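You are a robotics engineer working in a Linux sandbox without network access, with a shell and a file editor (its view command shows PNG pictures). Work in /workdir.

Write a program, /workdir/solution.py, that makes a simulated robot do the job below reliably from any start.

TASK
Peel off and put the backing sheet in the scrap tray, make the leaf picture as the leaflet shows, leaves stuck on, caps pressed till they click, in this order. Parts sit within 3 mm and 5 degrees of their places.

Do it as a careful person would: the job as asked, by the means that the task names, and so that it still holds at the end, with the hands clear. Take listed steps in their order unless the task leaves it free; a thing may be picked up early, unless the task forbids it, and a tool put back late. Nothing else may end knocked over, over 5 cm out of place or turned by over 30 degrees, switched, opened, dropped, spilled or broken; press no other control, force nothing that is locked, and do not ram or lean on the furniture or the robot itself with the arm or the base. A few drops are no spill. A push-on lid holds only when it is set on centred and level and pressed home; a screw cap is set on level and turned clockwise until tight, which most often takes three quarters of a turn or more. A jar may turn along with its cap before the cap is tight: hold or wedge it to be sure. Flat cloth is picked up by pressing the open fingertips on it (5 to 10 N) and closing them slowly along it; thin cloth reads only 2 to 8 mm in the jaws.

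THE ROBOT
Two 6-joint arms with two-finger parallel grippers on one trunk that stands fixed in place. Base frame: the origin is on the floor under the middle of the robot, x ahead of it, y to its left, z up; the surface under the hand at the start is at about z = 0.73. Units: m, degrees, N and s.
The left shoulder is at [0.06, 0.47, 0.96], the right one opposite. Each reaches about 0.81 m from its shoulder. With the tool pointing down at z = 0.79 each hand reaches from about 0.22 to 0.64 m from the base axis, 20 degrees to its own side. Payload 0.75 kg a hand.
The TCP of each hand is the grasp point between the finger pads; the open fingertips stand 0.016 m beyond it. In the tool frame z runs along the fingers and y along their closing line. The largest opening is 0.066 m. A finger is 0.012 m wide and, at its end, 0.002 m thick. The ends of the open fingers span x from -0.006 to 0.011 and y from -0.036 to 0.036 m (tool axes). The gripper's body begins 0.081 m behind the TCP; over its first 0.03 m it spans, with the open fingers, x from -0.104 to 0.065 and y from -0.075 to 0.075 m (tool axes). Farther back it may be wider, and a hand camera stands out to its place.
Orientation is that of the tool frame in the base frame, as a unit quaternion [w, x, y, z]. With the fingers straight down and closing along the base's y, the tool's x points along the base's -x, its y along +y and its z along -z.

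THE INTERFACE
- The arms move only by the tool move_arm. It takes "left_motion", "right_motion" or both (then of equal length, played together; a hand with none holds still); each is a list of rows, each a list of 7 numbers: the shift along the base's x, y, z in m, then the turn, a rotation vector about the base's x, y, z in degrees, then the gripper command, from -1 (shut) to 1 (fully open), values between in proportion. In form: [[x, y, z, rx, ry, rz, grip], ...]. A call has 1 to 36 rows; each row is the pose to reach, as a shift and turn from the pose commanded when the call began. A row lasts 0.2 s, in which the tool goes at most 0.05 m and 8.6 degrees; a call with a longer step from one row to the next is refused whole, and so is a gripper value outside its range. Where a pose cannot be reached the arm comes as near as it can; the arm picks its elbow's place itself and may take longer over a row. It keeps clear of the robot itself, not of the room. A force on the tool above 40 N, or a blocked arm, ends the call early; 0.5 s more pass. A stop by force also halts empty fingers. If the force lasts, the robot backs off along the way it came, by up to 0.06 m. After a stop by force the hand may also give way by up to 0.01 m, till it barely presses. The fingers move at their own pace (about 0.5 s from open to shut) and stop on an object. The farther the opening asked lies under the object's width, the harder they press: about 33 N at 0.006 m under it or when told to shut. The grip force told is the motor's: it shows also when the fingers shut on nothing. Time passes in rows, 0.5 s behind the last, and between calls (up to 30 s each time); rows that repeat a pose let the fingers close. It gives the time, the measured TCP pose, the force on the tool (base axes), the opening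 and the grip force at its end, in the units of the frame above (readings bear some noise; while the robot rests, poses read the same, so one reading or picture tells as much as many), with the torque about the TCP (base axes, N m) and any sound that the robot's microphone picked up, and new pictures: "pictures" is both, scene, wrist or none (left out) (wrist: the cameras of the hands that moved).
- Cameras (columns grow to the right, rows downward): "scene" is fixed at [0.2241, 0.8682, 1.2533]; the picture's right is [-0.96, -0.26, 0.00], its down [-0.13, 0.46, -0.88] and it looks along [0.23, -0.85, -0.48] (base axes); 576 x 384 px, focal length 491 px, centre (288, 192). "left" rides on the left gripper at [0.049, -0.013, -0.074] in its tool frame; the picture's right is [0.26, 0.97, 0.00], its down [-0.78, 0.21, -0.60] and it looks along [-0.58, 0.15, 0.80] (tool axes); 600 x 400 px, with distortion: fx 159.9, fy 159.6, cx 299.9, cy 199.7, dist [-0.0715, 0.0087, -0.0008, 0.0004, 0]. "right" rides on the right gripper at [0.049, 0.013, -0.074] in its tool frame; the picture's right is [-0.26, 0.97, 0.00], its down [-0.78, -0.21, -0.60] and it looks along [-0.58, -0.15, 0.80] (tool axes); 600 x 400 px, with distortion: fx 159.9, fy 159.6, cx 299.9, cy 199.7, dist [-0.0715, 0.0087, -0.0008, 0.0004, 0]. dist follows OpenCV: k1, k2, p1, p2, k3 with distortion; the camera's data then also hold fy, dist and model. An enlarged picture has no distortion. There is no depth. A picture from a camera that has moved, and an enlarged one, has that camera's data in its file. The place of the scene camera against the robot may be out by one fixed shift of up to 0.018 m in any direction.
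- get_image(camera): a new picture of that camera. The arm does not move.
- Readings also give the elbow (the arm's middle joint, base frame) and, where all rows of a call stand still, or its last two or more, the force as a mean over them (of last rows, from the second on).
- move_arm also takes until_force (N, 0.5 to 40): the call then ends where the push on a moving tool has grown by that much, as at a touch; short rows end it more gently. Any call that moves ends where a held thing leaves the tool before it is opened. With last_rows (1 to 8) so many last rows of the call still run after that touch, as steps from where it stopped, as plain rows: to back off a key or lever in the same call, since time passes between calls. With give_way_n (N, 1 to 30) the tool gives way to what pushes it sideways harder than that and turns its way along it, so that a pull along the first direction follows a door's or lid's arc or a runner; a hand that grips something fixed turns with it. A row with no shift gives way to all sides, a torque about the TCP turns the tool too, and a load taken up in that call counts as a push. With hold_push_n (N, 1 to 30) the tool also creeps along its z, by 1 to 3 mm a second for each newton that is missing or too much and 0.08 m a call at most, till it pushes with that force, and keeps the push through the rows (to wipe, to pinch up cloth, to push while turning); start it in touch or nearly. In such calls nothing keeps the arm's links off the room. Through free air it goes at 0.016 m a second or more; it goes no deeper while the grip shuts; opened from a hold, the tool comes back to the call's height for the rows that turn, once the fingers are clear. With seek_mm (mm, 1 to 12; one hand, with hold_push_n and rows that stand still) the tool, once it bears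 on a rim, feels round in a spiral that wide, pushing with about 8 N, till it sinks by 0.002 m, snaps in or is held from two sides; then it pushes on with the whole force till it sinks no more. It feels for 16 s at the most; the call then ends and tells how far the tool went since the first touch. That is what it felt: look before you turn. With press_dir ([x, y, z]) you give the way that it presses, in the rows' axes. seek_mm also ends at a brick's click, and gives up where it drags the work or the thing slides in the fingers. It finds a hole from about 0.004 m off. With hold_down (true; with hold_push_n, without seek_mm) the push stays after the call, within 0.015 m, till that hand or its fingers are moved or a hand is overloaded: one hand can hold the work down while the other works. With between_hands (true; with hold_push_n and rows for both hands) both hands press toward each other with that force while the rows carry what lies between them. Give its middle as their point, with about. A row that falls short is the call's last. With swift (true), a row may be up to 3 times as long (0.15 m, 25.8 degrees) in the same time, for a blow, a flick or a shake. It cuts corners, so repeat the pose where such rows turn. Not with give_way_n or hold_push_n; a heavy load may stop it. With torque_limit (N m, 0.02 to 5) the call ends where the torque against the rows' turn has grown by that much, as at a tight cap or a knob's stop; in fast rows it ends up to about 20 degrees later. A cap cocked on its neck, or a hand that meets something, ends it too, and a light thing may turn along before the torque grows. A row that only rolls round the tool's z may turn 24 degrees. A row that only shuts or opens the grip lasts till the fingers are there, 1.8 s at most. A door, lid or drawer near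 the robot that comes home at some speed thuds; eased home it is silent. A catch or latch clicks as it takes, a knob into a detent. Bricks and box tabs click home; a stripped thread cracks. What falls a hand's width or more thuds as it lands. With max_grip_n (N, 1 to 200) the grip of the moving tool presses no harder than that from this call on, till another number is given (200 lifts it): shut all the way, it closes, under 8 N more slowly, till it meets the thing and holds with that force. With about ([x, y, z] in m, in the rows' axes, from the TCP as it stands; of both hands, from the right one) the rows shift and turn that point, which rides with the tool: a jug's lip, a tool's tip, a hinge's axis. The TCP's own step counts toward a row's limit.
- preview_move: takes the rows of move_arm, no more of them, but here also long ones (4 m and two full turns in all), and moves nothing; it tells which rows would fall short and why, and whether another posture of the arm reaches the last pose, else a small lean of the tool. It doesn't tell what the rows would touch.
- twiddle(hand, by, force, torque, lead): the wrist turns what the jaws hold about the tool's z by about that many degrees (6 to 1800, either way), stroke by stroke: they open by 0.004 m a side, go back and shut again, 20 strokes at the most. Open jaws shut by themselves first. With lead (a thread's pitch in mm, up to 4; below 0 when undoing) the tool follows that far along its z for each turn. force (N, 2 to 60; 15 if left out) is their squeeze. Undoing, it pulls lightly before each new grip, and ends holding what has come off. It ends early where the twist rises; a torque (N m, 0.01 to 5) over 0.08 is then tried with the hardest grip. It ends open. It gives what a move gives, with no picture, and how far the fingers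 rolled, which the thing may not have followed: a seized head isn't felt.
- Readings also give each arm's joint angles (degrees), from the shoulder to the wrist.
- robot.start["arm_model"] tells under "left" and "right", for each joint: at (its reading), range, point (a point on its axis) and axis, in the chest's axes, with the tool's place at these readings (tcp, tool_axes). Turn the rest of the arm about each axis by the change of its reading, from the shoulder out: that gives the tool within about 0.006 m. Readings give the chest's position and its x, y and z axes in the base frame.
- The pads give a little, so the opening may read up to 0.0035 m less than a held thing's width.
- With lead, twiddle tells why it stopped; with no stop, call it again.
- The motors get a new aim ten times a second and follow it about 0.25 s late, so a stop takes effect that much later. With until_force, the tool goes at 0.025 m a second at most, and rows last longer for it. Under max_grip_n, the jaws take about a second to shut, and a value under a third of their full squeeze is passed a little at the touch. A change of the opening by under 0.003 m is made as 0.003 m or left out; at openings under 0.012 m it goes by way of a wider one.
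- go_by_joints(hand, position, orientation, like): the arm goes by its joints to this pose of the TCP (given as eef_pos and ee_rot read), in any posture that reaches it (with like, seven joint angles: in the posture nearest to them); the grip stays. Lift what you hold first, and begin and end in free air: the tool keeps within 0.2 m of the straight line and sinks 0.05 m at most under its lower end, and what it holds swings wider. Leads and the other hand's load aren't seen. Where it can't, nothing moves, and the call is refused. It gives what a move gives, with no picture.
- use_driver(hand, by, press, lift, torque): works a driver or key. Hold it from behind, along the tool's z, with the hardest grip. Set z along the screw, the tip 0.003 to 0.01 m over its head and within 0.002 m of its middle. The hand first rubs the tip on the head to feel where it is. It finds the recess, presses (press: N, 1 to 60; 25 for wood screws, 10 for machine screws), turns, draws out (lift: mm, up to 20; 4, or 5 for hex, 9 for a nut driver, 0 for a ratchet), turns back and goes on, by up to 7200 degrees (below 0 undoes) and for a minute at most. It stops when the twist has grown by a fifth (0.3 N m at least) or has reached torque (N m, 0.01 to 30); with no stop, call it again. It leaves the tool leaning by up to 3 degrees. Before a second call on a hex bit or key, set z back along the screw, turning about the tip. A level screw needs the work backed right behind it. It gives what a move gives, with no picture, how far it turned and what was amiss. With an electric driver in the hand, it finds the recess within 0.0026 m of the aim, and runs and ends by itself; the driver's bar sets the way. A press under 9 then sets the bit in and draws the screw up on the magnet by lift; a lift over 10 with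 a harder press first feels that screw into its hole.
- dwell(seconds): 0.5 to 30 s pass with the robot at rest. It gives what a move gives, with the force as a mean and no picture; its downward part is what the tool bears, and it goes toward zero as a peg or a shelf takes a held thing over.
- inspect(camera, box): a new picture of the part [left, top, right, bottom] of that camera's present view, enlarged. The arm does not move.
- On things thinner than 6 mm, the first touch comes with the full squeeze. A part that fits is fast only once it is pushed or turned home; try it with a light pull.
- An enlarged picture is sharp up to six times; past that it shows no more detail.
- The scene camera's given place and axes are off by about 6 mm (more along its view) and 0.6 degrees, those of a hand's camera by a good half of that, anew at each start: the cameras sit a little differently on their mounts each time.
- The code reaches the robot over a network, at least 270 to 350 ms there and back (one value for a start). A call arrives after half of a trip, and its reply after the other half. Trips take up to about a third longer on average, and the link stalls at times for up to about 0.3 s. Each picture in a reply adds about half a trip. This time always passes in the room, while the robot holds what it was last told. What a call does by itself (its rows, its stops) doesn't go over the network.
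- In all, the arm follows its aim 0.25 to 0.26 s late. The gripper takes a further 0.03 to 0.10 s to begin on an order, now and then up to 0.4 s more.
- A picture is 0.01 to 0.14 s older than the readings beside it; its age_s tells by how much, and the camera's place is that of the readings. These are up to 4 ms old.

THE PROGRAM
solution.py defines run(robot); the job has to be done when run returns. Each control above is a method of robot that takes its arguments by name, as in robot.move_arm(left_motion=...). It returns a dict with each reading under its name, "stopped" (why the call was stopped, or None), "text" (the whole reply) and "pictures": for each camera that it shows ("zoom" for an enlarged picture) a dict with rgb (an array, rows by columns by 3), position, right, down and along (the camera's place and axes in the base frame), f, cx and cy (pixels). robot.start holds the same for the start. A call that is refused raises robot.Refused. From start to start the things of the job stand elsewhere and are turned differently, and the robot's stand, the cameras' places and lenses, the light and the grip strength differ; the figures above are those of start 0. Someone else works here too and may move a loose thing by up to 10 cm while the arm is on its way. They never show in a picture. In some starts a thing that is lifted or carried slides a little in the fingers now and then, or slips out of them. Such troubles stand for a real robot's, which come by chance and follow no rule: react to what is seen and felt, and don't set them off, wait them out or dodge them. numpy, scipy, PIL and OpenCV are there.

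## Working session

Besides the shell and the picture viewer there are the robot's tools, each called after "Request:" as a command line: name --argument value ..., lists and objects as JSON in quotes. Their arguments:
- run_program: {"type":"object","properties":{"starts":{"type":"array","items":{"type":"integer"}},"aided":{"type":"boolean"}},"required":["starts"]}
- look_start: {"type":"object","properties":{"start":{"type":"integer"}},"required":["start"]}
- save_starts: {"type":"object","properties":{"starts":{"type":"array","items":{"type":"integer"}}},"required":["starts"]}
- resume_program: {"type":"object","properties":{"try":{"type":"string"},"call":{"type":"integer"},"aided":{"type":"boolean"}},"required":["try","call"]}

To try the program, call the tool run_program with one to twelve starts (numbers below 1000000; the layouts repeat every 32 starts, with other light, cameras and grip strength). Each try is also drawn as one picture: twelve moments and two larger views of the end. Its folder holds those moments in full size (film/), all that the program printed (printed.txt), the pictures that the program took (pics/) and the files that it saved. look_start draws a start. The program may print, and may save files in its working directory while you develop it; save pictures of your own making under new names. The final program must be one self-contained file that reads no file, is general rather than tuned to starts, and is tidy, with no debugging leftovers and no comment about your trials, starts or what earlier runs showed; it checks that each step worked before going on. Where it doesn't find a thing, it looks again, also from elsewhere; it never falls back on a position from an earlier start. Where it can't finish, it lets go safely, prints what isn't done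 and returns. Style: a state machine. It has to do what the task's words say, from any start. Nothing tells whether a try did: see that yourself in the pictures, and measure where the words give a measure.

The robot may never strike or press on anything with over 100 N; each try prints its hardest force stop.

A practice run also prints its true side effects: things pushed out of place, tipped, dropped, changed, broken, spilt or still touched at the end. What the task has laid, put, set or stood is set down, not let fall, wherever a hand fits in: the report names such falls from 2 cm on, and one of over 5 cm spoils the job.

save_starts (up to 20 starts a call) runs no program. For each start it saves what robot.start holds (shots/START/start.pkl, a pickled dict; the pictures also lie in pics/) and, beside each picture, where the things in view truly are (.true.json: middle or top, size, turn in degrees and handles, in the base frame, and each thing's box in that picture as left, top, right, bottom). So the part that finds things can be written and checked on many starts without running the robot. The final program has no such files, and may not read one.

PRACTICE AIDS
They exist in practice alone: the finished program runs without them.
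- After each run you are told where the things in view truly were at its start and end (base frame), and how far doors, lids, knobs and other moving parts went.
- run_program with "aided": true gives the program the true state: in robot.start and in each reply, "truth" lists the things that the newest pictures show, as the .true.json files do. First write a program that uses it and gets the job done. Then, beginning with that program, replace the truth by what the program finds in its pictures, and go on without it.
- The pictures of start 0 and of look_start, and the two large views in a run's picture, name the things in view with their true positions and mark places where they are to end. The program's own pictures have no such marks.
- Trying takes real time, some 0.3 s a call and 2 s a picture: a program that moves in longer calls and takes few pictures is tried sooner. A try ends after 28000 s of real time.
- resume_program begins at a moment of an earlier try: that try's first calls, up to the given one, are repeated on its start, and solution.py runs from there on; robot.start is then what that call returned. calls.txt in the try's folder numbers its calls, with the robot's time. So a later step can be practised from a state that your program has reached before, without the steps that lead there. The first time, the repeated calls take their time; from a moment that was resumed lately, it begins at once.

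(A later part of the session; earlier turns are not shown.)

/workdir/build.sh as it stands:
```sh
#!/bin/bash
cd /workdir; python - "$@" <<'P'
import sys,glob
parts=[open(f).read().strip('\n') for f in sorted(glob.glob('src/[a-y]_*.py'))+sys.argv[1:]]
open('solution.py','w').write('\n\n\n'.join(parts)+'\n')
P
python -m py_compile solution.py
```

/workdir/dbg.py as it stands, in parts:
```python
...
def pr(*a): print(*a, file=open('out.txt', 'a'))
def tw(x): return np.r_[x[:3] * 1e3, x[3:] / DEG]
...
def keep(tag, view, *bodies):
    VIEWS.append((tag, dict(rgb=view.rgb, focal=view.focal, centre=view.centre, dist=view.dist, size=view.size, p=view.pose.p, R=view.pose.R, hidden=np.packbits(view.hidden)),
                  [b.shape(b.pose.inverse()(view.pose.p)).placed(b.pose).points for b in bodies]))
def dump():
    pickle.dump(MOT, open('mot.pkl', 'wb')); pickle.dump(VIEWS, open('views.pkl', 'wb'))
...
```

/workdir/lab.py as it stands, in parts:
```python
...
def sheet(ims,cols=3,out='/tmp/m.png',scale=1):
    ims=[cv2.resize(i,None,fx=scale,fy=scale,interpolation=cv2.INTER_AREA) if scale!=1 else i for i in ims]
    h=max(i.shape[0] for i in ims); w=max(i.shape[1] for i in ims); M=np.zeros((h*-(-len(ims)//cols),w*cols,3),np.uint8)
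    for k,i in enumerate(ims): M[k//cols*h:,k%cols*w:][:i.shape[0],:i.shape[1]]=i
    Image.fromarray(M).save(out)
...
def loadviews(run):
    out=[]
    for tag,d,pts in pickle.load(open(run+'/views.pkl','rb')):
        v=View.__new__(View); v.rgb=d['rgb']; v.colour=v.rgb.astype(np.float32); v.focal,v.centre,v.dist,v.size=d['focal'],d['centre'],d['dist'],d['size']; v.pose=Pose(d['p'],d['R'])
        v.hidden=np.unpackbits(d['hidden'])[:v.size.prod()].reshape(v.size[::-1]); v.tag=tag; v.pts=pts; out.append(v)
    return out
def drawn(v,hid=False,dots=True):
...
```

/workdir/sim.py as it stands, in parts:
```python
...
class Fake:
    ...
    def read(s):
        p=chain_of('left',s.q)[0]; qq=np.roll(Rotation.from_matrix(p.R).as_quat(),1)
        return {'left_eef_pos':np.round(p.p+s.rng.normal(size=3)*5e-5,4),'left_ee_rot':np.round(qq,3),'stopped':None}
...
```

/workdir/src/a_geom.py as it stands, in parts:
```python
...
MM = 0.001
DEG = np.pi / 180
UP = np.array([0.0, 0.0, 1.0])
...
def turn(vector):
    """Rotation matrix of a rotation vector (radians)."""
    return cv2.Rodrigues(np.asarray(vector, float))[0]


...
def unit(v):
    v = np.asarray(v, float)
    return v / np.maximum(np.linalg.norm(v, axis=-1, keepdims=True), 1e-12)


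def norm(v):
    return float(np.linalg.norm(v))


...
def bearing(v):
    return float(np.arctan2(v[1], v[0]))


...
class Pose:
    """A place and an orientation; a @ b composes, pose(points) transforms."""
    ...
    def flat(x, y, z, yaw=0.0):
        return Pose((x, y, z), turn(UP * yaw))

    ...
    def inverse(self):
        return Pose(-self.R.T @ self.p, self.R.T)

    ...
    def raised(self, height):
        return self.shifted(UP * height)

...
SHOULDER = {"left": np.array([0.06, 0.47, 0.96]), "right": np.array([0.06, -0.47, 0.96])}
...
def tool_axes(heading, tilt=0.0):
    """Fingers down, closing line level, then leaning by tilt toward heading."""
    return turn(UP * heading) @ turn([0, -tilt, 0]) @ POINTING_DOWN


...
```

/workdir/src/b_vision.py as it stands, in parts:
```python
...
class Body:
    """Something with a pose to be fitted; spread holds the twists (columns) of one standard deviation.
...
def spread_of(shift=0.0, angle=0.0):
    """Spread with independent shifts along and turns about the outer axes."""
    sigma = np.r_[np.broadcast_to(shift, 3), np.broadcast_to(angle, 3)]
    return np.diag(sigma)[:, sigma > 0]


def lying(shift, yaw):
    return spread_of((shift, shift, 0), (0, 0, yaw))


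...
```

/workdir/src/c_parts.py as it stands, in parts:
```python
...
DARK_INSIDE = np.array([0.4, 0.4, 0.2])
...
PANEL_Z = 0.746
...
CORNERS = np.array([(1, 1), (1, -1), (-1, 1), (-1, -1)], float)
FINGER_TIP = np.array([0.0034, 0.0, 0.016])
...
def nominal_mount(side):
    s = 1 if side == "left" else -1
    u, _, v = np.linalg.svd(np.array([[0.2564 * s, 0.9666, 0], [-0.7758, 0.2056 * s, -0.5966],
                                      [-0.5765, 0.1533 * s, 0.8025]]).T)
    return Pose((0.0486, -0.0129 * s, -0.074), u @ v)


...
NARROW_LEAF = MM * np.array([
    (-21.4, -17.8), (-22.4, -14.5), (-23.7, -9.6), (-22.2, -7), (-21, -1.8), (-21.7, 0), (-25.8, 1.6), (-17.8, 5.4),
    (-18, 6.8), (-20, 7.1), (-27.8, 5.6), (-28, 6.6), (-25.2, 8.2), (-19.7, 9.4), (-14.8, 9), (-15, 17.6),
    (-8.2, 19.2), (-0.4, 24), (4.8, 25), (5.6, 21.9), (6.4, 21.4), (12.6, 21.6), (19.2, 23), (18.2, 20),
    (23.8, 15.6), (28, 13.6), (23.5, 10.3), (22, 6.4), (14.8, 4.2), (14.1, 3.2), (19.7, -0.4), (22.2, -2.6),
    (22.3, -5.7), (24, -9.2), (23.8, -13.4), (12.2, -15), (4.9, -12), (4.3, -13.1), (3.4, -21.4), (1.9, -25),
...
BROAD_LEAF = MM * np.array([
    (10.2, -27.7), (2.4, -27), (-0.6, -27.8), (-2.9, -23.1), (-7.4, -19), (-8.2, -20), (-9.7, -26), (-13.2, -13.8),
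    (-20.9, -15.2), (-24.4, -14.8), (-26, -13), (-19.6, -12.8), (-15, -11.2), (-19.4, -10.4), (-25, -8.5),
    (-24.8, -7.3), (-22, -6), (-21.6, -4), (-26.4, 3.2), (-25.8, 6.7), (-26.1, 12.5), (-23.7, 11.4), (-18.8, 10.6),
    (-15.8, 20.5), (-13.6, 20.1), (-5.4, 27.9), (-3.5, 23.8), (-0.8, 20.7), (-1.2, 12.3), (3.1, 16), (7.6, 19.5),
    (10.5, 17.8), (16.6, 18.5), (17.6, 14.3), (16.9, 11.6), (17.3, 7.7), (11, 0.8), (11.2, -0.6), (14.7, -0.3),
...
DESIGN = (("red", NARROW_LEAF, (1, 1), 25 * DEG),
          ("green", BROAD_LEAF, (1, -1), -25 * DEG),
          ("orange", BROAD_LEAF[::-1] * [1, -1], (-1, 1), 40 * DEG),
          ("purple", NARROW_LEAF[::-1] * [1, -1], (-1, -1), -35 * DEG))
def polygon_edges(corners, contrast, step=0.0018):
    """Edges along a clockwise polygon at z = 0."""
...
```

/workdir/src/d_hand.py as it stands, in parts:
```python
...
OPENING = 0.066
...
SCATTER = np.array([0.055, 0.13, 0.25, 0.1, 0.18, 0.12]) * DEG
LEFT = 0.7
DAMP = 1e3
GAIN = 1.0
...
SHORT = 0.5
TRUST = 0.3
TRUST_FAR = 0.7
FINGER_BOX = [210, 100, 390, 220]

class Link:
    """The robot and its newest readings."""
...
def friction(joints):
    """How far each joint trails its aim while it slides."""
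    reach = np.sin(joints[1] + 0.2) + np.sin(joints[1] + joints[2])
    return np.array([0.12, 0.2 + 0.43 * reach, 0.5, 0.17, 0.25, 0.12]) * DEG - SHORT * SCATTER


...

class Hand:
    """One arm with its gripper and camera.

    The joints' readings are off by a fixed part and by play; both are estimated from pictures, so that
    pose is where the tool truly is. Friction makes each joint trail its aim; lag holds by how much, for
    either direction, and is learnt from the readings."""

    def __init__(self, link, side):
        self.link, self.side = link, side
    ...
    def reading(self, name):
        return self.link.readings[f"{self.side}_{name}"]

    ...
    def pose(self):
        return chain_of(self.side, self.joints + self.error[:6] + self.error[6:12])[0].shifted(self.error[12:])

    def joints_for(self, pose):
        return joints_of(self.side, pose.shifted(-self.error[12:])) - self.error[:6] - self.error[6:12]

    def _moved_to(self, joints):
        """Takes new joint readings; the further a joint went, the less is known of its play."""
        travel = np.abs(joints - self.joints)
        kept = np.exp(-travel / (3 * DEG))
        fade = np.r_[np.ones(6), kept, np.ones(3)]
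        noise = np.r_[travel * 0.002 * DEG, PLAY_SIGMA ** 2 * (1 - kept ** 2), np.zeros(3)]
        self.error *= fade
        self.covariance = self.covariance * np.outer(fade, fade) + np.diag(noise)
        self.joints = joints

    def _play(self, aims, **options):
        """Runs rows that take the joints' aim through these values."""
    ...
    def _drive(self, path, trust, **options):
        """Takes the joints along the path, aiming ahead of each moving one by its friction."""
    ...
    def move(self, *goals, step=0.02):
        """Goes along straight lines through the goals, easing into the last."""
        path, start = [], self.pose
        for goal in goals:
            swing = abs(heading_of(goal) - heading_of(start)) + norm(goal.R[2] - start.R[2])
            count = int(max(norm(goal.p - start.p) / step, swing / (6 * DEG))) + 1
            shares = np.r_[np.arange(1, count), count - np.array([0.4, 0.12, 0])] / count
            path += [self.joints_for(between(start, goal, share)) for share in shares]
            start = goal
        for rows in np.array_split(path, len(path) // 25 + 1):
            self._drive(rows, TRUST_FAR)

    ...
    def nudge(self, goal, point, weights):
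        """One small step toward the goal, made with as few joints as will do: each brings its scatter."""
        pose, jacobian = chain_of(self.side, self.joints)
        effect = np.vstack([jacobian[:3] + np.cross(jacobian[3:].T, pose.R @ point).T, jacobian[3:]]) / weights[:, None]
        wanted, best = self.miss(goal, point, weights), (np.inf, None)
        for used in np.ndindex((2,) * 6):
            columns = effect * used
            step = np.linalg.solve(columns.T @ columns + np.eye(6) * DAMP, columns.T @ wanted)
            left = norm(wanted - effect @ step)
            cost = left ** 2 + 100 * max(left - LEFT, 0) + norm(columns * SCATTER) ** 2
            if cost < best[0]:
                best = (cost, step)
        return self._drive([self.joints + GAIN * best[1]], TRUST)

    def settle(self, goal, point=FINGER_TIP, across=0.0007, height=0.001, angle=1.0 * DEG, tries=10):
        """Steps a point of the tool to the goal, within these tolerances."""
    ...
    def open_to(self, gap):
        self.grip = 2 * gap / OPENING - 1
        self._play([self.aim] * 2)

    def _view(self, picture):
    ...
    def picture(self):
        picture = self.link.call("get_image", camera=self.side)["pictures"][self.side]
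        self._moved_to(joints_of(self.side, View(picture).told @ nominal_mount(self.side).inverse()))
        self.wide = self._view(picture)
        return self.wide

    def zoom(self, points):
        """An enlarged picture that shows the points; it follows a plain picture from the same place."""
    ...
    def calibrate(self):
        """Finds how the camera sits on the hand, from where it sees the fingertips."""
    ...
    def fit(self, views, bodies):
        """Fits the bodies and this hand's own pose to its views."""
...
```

```bash
cd /workdir; python - <<'E'
s=open('src/d_hand.py').read()
a=s.index('LEFT = 0.7'); b=s.index('FINGER_BOX')
s=s[:a]+s[b:]
s=s.replace('- SHORT * SCATTER','- 0.8 * SCATTER').replace('self._drive(rows, TRUST_FAR)','self._drive(rows, 0.9)').replace('self._drive([self.joints + GAIN * best[1]], TRUST)','self._drive([self.joints + best[1]], 0.35)')
s=s.replace('np.eye(6) * DAMP','1000 * np.eye(6)').replace('left - LEFT','left - 0.7')
s=s.replace('''        self._play([self.aim] * 2)
''','''        return self._drive([self.joints] * 2, 0)
''')
s=s.replace('''    def _moved_to(self''','''    def strain(self, pose):
        """0 where the arm takes this pose with ease, 1 at the limit of a joint."""
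        _, shoulder, elbow, roll, pitch, twist = self.joints_for(pose) / DEG
        return max(0, (shoulder - 52) / 16, (55 - elbow) / 27, (elbow - 140) / 25, (abs(roll) - 40) / 40,
                   (25 - pitch) / 13, (pitch - 100) / 20, (abs(twist) - 135) / 30)

    def outward(self, point):
        return bearing(point - SHOULDER[self.side])

    def _moved_to(self''')
s=s.replace('''class Hand:''','''def tips_at(point, heading, tilt=0.0):
    """The tool pose that puts the middle of the fingertips at the point."""
    axes = tool_axes(heading, tilt)
    return Pose(point - axes @ FINGER_TIP, axes)


class Hand:''')
open('src/d_hand.py','w').write(s)
E
cat >> dbg.py <<'E'
def tpose(r, name, k=0):
    T = r['truth']; T = T.get('things', T) if isinstance(T, dict) else T
    t = [t for t in T if t['name'] == name and 'centre' in t][k]
    return Pose.flat(*t['centre'], (t['yaw'] + 90) * DEG)
def setup(robot, P):
    link = Link(robot); L, R = Hand(link, 'left'), Hand(link, 'right')
    W = dict(mat=Body(P, None, mat_shape), panel=Body(P, lying(.0005, .003), panel_shape), frame=Body(Pose.flat(*(P.p + [0, .25, .001]), 2 * DEG), lying(.001, .01), frame_shape))
    for (name, outline, _, _), y, yaw in zip(DESIGN, (.045, .135, -.135, -.045), (-12, 15, 8, -20)):
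        e = polygon_edges(outline, DARK_INSIDE); W[name] = Body(Pose.flat(P.p[0] - .17, P.p[1] + y, .753, yaw * DEG), lying(.002, 3 * DEG), lambda eye, e=e: e); W[name].outline = outline
    return link, L, R, W
def park(h): h.move(Pose((0.28, SHOULDER[h.side][1] * 0.95, 0.98), tool_axes(0)), step=0.04)
def look(h, W, tag, focus=None, names=None, size=0.034):
    B = [W[n] for n in (names or W)]; p0 = h.pose
    v = [h.picture()]
    if focus is not None: v.append(h.zoom(focus.pose(np.c_[CORNERS * size, np.zeros(4)])))
    h.fit(v, B); keep(tag, v[-1], *B)
    pr(tag, 'hand', tw(h.pose - p0), ' '.join('%s %.2f/%d' % (n, W[n].match, W[n].in_sight) for n in (names or W) if W[n].in_sight > 10))
E
cat > exp.py <<'E'
def run(robot):
    P = Pose.flat(.51, .022, PANEL_Z); link, L, R, W = setup(robot, P); park(R); h = L
    h.move(tips_at(P.p + [-.1, .08, .12], 0), step=.04); look(h, W, 'first'); pr(h.calibrate(), tw(h.mount.pose - nominal_mount(h.side))); look(h, W, 'again')
    for name in ('red', 'green'):
        leaf = W[name]
        for head in (-105, -75, -45, -15, 15, 45):
            g = tips_at(leaf.pose.p - UP * 0.004, head * DEG, 0)
            h.move(g.raised(.03)); leaf.spread = lying(.003, 8 * DEG); look(h, W, name, leaf); l0 = leaf.pose
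            g = tips_at(leaf.pose.p - UP * 0.004, head * DEG, 0)
            h.move(g.raised(.003)); ok = h.settle(g, across=.0015, angle=2 * DEG)
            h.open_to(0); gap = h.gap; leaf.spread = spread_of(.003, 5 * DEG); look(h, W, name + ' held', leaf)
            loc = (h.pose.inverse() @ leaf.pose)(np.c_[leaf.outline, np.zeros(len(leaf.outline))]); dense = (h.pose.inverse() @ leaf.pose)(leaf.shape(0).points); loc = np.vstack([loc, dense])
            band = loc[np.abs(loc[:, 0] - .0034) < .0055]
            pr('  RES', name, head, ok, 'gap', gap, h.reading('grasp_force'), 'moved', tw(leaf.pose - l0), 'band y', band[:, 1].min() * 1e3, band[:, 1].max() * 1e3, 'hull', loc[:, 1].min() * 1e3, loc[:, 1].max() * 1e3)
            h.open_to(OPENING); leaf.pose = Pose.flat(*leaf.pose.p[:2], .753, leaf.pose.yaw); h.move(g.raised(.03))
    dump()
E
./build.sh dbg.py exp.py
```

```text
(no output)
```

Request:
run_program --starts '[1]'

```text
start 1: the program ran to its end; ended at 166 s after 133 calls; force stops 0; side effects: none; picture: runs/018_start1/film.png
truly, at the start (base frame, m): backing sheet middle [0.51, 0.022, 0.761], turned -90.0 degrees; scrap tray top [0.51, -0.223, 0.743], turned -90.0 degrees; inked leaf middle [0.34, 0.067, 0.75], turned -102.0 degrees; inked leaf middle [0.34, 0.157, 0.75], turned -75.0 degrees; inked leaf middle [0.34, -0.113, 0.75], turned -82.0 degrees; inked leaf middle [0.34, -0.023, 0.75], turned -110.0 degrees; window frame middle [0.51, 0.272, 0.743], turned -88.0 degrees; corner cap middle [0.296, 0.395, 0.736], turned 39.0 degrees; corner cap middle [0.282, 0.346, 0.745], turned 40.0 degrees; corner cap middle [0.282, -0.037, 0.745], turned -29.0 degrees; corner cap middle [0.386, -0.296, 0.745], turned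 148.0 degrees; picture work board middle [0.45, 0.022, 0.738], turned -90.0 degrees; foil panel middle [0.51, 0.022, 0.751], turned -90.0 degrees; scrap tray middle [0.51, -0.223, 0.749], turned -90.0 degrees
truly, at the end (base frame, m): backing sheet middle [0.51, 0.022, 0.761], turned -90.0 degrees; inked leaf middle [0.334, 0.066, 0.75], turned -101.0 degrees; inked leaf middle [0.357, 0.126, 0.743], turned -90.0 degrees; inked leaf middle [0.34, -0.113, 0.75], turned -82.0 degrees; inked leaf middle [0.34, -0.023, 0.75], turned -110.0 degrees; window frame middle [0.51, 0.272, 0.743], turned -88.0 degrees; corner cap middle [0.296, 0.395, 0.736], turned 39.0 degrees; corner cap middle [0.282, 0.346, 0.745], turned 40.0 degrees; corner cap middle [0.282, -0.037, 0.745], turned -29.0 degrees; corner cap middle [0.386, -0.296, 0.745], turned 148.0 degrees; picture work board middle [0.45, 0.022, 0.738], turned -90.0 degrees; foil panel middle [0.51, 0.022, 0.751], turned -90.0 degrees; leaf pane middle [0.446, 0.508, 0.739], turned 0.0 degrees; scrap tray middle [0.51, -0.223, 0.749], turned -90.0 degrees; leaf pane middle [0.551, 0.497, 0.739], turned 144.0 degrees; leaf picture leaflet middle [0.759, -0.03, 0.863], turned -96.0 degrees
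```

```bash
cd /workdir; cut -c1-210 runs/018*/out.txt | sed -E 's/([0-9]\.[0-9]{2})[0-9]+/\1/g'; python - <<'E'
from lab import *
V=loadviews('runs/018_start1'); sheet([drawn(v) for v in [V[i] for i in (1,2,3,7,15,19)]],3)
E
```

```text
first hand [ 3.18  5.64 -1.08  0.09  1.71 -1.64] mat 0.94/146 panel 0.97/169 frame 0.88/225 red 0.19/99 green 0.48/111 orange 0.31/42 purple 0.39/74
True [-2.01  1.03  1.96 -0.15 -0.1   0.11]
again hand [-1.41 -1.03  1.63 -0.13  0.13  0.09] mat 0.92/147 panel 0.93/169 frame 0.85/227 red 0.17/99 green 0.47/111 orange 0.19/41 purple 0.35/72
red hand [-1.62  0.63  0.45  0.16  0.16 -0.21] mat 0.95/77 panel 0.83/98 red 0.44/198 green 0.17/50 orange 0.30/111 purple 0.41/99
red held hand [-0.59  0.18 -0.09 -0.08  0.07 -0.13] mat 0.92/49 panel 0.68/71 red 0.44/170 green 0.39/23 orange 0.34/111 purple 0.34/99
  RES red -105 True gap 0.04 32.3 moved [ 2.   -2.63 -0.71 -0.71  1.48 -3.29] band y -24.99 25.37 hull -24.99 31.00
red hand [-0.71 -0.1   0.3  -0.07  0.09 -0.08] mat 0.95/112 panel 0.83/151 frame 0.64/76 red 0.50/198 green 0.27/59 orange 0.28/111 purple 0.37/99
red held hand [-0.23  0.09  0.03 -0.21 -0.11 -0.08] mat 0.93/105 panel 0.78/113 frame 0.84/28 red 0.47/172 green 0.42/41 orange 0.36/87 purple 0.32/95
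  RES red -75 True gap 0.05 33.4 moved [-2.78 -0.54  0.03 -0.58  0.89 -0.28] band y -29.13 29.35 hull -29.13 29.35
red hand [-0.94 -0.08  0.89 -0.22  0.23  0.09] mat 0.86/103 panel 0.64/141 frame 0.75/184 red 0.48/198 green 0.38/111 purple 0.21/41
red held hand [-0.75 -0.43  0.45 -0.12  0.14 -0.03] mat 0.81/45 panel 0.68/126 frame 0.68/109 red 0.49/177 green 0.45/111
  RES red -45 True gap 0.05 33.7 moved [-1.51 -1.95 -0.15 -0.2  -0.36 -0.4 ] band y -26.52 27.48 hull -28.11 27.48
red hand [-0.27 -0.22  0.28 -0.04  0.01  0.09] mat 0.95/99 panel 0.63/206 frame 0.90/36 red 0.52/198 green 0.45/119 purple 0.28/38
red held hand [-0.79 -0.16  0.42 -0.02 -0.    0.  ] mat 0.96/36 panel 0.51/148 frame 0.95/23 red 0.46/171 green 0.39/108
  RES red -15 True gap 0.04 32.7 moved [ 0.31  0.69  0.17  0.61 -0.27  0.19] band y -24.49 25.24 hull -24.49 25.49
red hand [ 0.02  1.19 -0.47  0.18 -0.09 -0.26] mat 0.93/82 panel 0.62/116 frame 0.73/202 red 0.50/198 green 0.21/59 orange 0.19/27 purple 0.39/119
red held hand [-0.26  0.25  0.1  -0.02 -0.08 -0.3 ] mat 0.86/74 panel 0.75/90 frame 0.76/109 red 0.47/147 purple 0.36/100
  RES red 15 True gap 0.04 33.3 moved [0.22 0.32 0.34 1.65 1.97 2.91] band y -21.98 21.09 hull -24.49 21.09
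red hand [-0.65 -0.41  0.02 -0.03 -0.02 -0.01] mat 0.88/102 panel 0.83/97 frame 0.70/380 red 0.40/198 green 0.44/65 purple 0.30/56
red held hand [-0.09  0.42 -0.55  0.02 -0.11 -0.13] mat 0.88/45 panel 0.80/34 frame 0.71/331 red 0.44/159 green 0.35/38 purple 0.41/40
  RES red 45 True gap 0.04 33.2 moved [-2.51  2.57 -0.75  0.67 -0.69  1.36] band y -24.48 25.02 hull -24.48 29.63
green hand [-1.22 -0.06  0.01 -0.06  0.26  0.06] mat 0.84/88 panel 0.83/100 frame 0.81/92 red 0.33/99 green 0.44/222 orange 0.36/111 purple 0.30/99
green held hand [-0.75  0.44 -0.11 -0.02  0.01  0.02] mat 0.65/56 panel 0.64/53 frame 0.88/59 red 0.37/99 green 0.46/197 orange 0.31/111 purple 0.26/99
  RES green -105 True gap 0.05 32.8 moved [-1.23  0.02  0.22  0.32  0.75 -0.47] band y -27.55 26.96 hull -27.55 28.11
green hand [-0.41 -0.23 -0.07 -0.2   0.09 -0.01] mat 0.95/55 panel 0.60/123 frame 0.77/224 red 0.42/99 green 0.49/222 orange 0.35/111 purple 0.33/99
green held hand [-0.23  0.02 -0.12 -0.04 -0.06 -0.06] mat 0.92/50 panel 0.62/97 frame 0.75/130 red 0.43/60 green 0.15/181 orange 0.28/37 purple 0.21/53
  RES green -75 True gap 0.04 32.9 moved [-0.72 -0.61 -0.07  0.55  3.61  2.33] band y -27.55 24.82 hull -27.58 25.46
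green hand [-0.77  0.19  0.5  -0.21 -0.02 -0.21] mat 0.96/94 panel 0.57/240 frame 0.76/175 red 0.29/33 green 0.10/222
green held hand [-0.19 -0.57  0.43 -0.1  -0.08  0.01] panel 0.32/20 frame 0.72/177 green 0.06/129
  RES green -45 True gap 0.01 33.2 moved [-1.95 -0.64 -0.84 -0.39  0.45  2.95] band y -26.44 22.58 hull -26.44 25.75
green hand [-0.32  0.04  0.3  -0.08 -0.07  0.  ] mat 0.90/66 panel 0.57/130 frame 0.82/134 red 0.31/48 green 0.11/222
green held hand [-0.53 -0.58 -0.33 -0.08 -0.09 -0.17] frame 0.98/13 red 0.35/38 green 0.04/112 purple 0.31/99
  RES green -15 True gap 0.00 32.7 moved [-0.42  0.1   0.07  0.39  0.38 -0.18] band y -23.09 25.35 hull -26.50 25.35
green hand [-0.02  0.09 -0.71  0.1  -0.09 -0.11] mat 0.97/66 panel 0.90/49 frame 0.75/336 red 0.38/99 green 0.09/222 purple 0.34/32
green held hand [-0.04  0.07  0.07 -0.04 -0.08 -0.26] mat 0.87/22 panel 0.67/70 red 0.32/97 green 0.05/127
  RES green 15 True gap 0.0 25.7 moved [-2.27  0.05 -1.19 -1.59 -0.54 -1.25] band y -26.35 22.10 hull -26.35 26.69
green hand [-1.21  0.22  0.02  0.09  0.17 -0.06] mat 0.97/24 panel 0.88/29 frame 0.75/314 red 0.27/86 green 0.06/222
green held hand [ 0.06  0.45 -0.45  0.08 -0.04 -0.01] mat 0.92/20 panel 0.55/61 red 0.24/65 green 0.11/120
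  RES green 45 True gap 0.0 26.3 moved [ 0.73  0.19 -1.06  0.71  1.72  2.29] band y -29.01 28.63 hull -29.01 28.63
```

View /tmp/m.png

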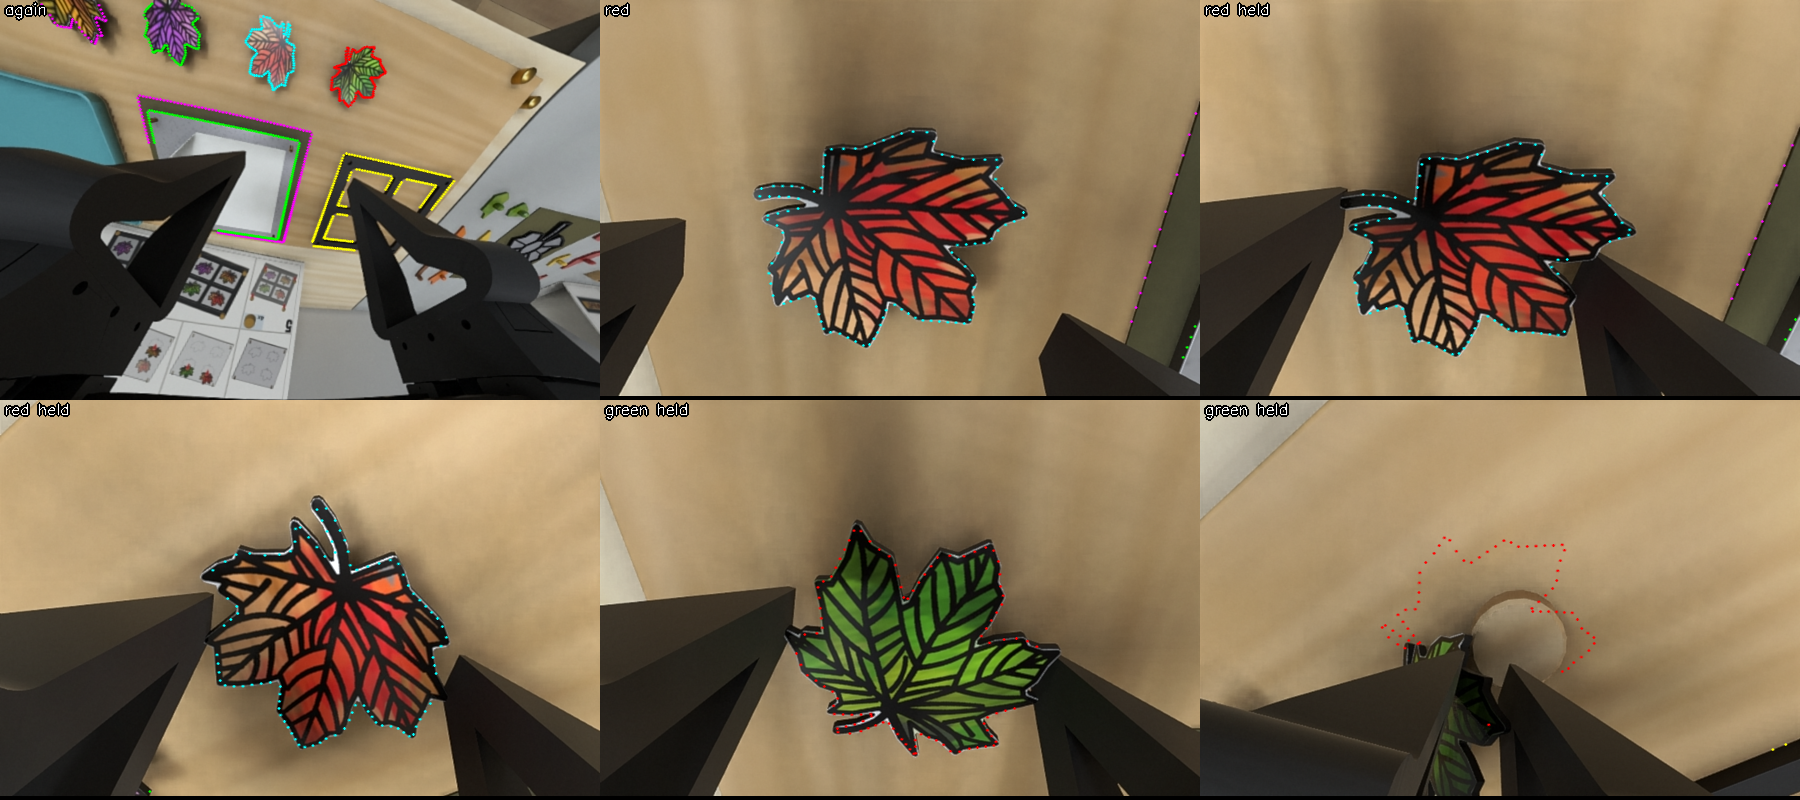

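```bash
cd /workdir; grep RES runs/018*/out.txt | awk '{printf "%s %s gap %s  band %.1f hull %.1f\n",$2,$3,$6*1000,$(NF-3)-$(NF-4),$NF-$(NF-1)}' | head -9; python - <<'E'
from lab import *
V=loadviews('runs/018_start1'); 
def crop(v,box,k): return cv2.resize(v.rgb[box[1]:box[3],box[0]:box[2]],None,fx=k,fy=k,interpolation=cv2.INTER_CUBIC)
sheet([drawn(V[16]),drawn(V[17]),drawn(V[18]),crop(V[15],(170,100,470,300),2),crop(V[3],(130,120,430,320),2),drawn(V[20],dots=0)],3)
E
```

```text
red -105 gap 49.5  band 50.4 hull 56.0
red -75 gap 56.9  band 58.5 hull 58.5
red -45 gap 53.2  band 54.0 hull 55.6
red -15 gap 48.7  band 49.7 hull 50.0
red 15 gap 40.5  band 43.1 hull 45.6
red 45 gap 48.2  band 49.5 hull 54.1
green -105 gap 54.2  band 54.5 hull 55.7
green -75 gap 44.5  band 52.4 hull 53.0
green -45 gap 11.6  band 49.0 hull 52.2
```

View /tmp/m.png

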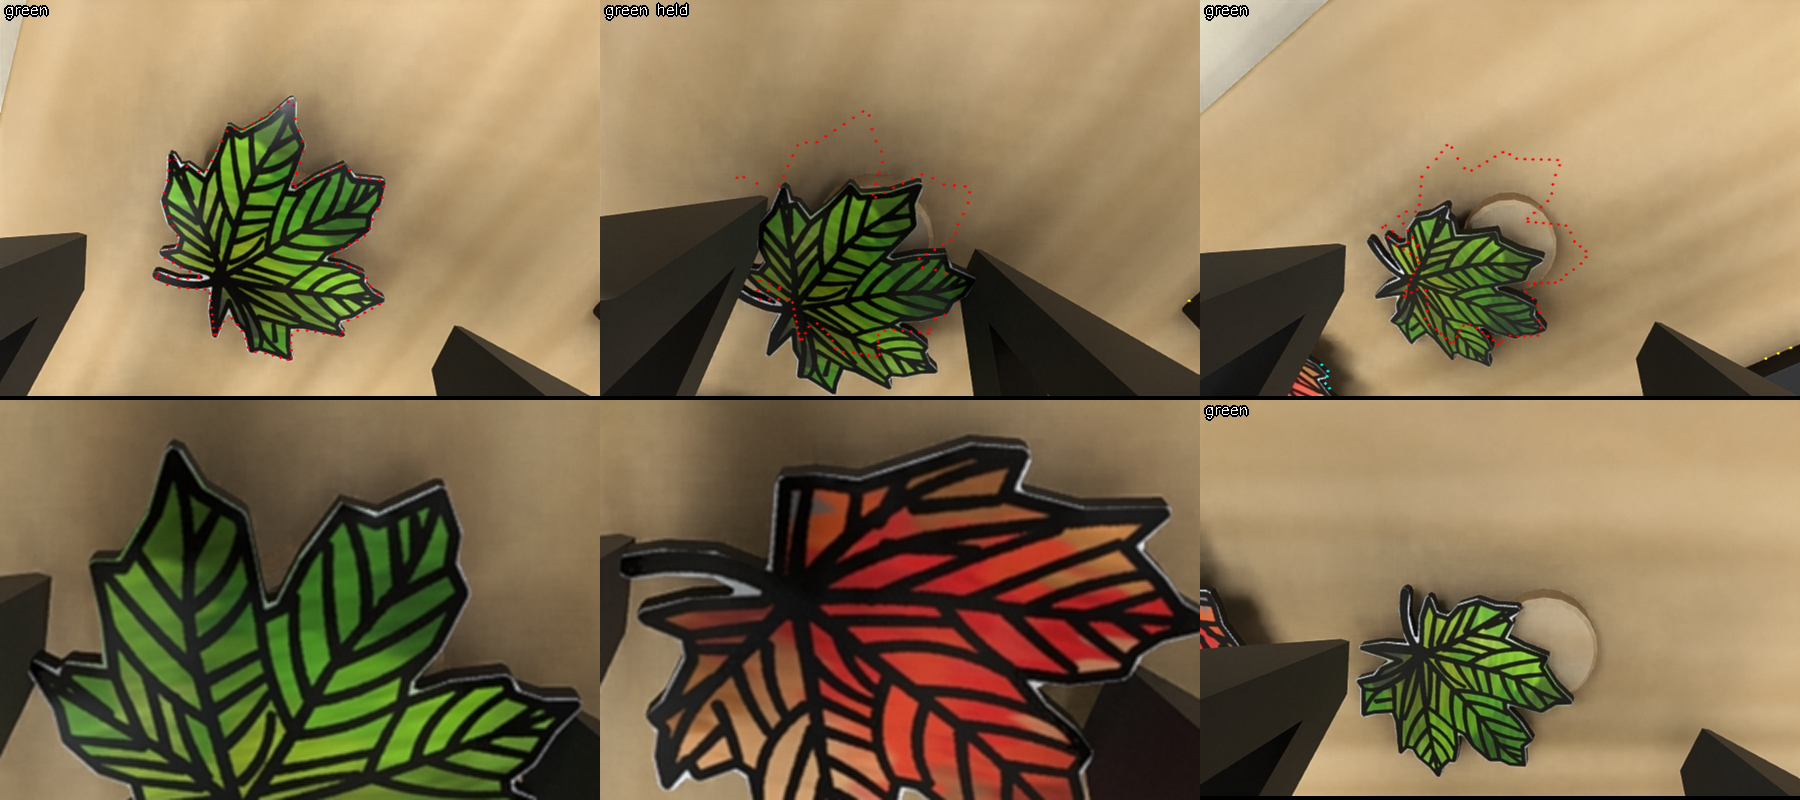

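```bash
cd /workdir; cat > t8.py <<'E'
from lab import *
def dense(c,step=.0002):
    P=[];N=[]
    for a,b in zip(c,np.roll(c,-1,0)):
        n=max(1,int(norm(b-a)/step)); P.append(a+(b-a)*np.arange(n)[:,None]/n); t=unit(b-a); N.append(np.tile([-t[1],t[0]],(n,1)))
    return np.vstack(P),np.vstack(N)
def slope(c,w):
    P,N=dense(c); TH=np.arange(0,180,2.); X=np.arange(-20,20.1,.5)*MM; S=np.zeros((len(TH),len(X)))
    for i,th in enumerate(TH):
        R=turn(UP*th*DEG)[:2,:2]; p=P@R; n=N@R
        inb=np.abs(p[None,:,0]-X[:,None])<w
        a=np.where(inb,p[:,1],-1).argmax(1); b=np.where(inb,p[:,1],1).argmin(1)
        line=unit(p[a]-p[b]); worst=0
        for k,s in ((a,1),(b,-1)):
            edge=np.abs(p[k,0]-X)>w-.00025; nn=np.where(edge[:,None],n[k],[0,s])
            worst=np.maximum(worst,np.arccos(np.clip((nn*line*s).sum(1),-1,1)))
        S[i]=worst/DEG
    return S
from scipy.ndimage import maximum_filter
ims=[]
for c in (NARROW_LEAF,BROAD_LEAF):
    S=slope(c,.0052); M=maximum_filter(S,(3,9),mode='nearest')
    for A in (S,M):
        im=cv2.applyColorMap(np.clip(A/60*255,0,255).astype(np.uint8),cv2.COLORMAP_JET)[...,::-1]; im=cv2.resize(im,None,fx=5,fy=8,interpolation=0).copy()
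        for t in range(0,180,20): cv2.putText(im,str(t),(0,t*4+10),0,.5,(255,255,255))
        ims.append(im)
    print([(int(t),int(M[t//2,12:-12].min()),(M[t//2,12:-12].argmin()-28)/2) for t in range(0,180,6)])
    if c is BROAD_LEAF: print('fail case',S[45,32:49])
sheet(ims,4)
E
python t8.py
```

```text
[(0, 5, np.float64(3.0)), (6, 27, np.float64(-9.0)), (12, 19, np.float64(8.5)), (18, 19, np.float64(6.0)), (24, 4, np.float64(-8.5)), (30, 8, np.float64(13.5)), (36, 12, np.float64(13.0)), (42, 13, np.float64(-14.0)), (48, 5, np.float64(4.0)), (54, 4, np.float64(3.5)), (60, 50, np.float64(6.0)), (66, 4, np.float64(-4.5)), (72, 5, np.float64(-4.0)), (78, 42, np.float64(-0.5)), (84, 3, np.float64(-12.5)), (90, 2, np.float64(-11.0)), (96, 3, np.float64(9.0)), (102, 5, np.float64(6.0)), (108, 1, np.float64(-10.5)), (114, 14, np.float64(2.0)), (120, 4, np.float64(-4.0)), (126, 15, np.float64(-4.0)), (132, 4, np.float64(-10.5)), (138, 4, np.float64(2.5)), (144, 41, np.float64(11.5)), (150, 3, np.float64(-6.0)), (156, 41, np.float64(1.5)), (162, 4, np.float64(2.0)), (168, 5, np.float64(2.0)), (174, 4, np.float64(-4.0))]
[(0, 3, np.float64(7.5)), (6, 14, np.float64(9.5)), (12, 16, np.float64(11.5)), (18, 3, np.float64(14.0)), (24, 26, np.float64(-3.5)), (30, 2, np.float64(7.5)), (36, 47, np.float64(-14.0)), (42, 2, np.float64(-12.5)), (48, 12, np.float64(14.0)), (54, 5, np.float64(-4.0)), (60, 4, np.float64(8.0)), (66, 21, np.float64(-1.0)), (72, 4, np.float64(2.0)), (78, 21, np.float64(-3.0)), (84, 2, np.float64(9.0)), (90, 20, np.float64(14.0)), (96, 2, np.float64(-11.5)), (102, 5, np.float64(8.5)), (108, 3, np.float64(10.5)), (114, 6, np.float64(12.0)), (120, 8, np.float64(6.0)), (126, 2, np.float64(3.5)), (132, 4, np.float64(4.0)), (138, 46, np.float64(-5.5)), (144, 43, np.float64(-4.5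)), (150, 2, np.float64(-6.5)), (156, 5, np.float64(-9.5)), (162, 4, np.float64(-10.0)), (168, 34, np.float64(-14.0)), (174, 3, np.float64(6.5))]
fail case [42.52 43.   43.48 43.95 10.72 33.73 33.34 32.75 87.21 52.42 51.98 51.38 50.92 50.46 49.82 49.33 48.83]
```

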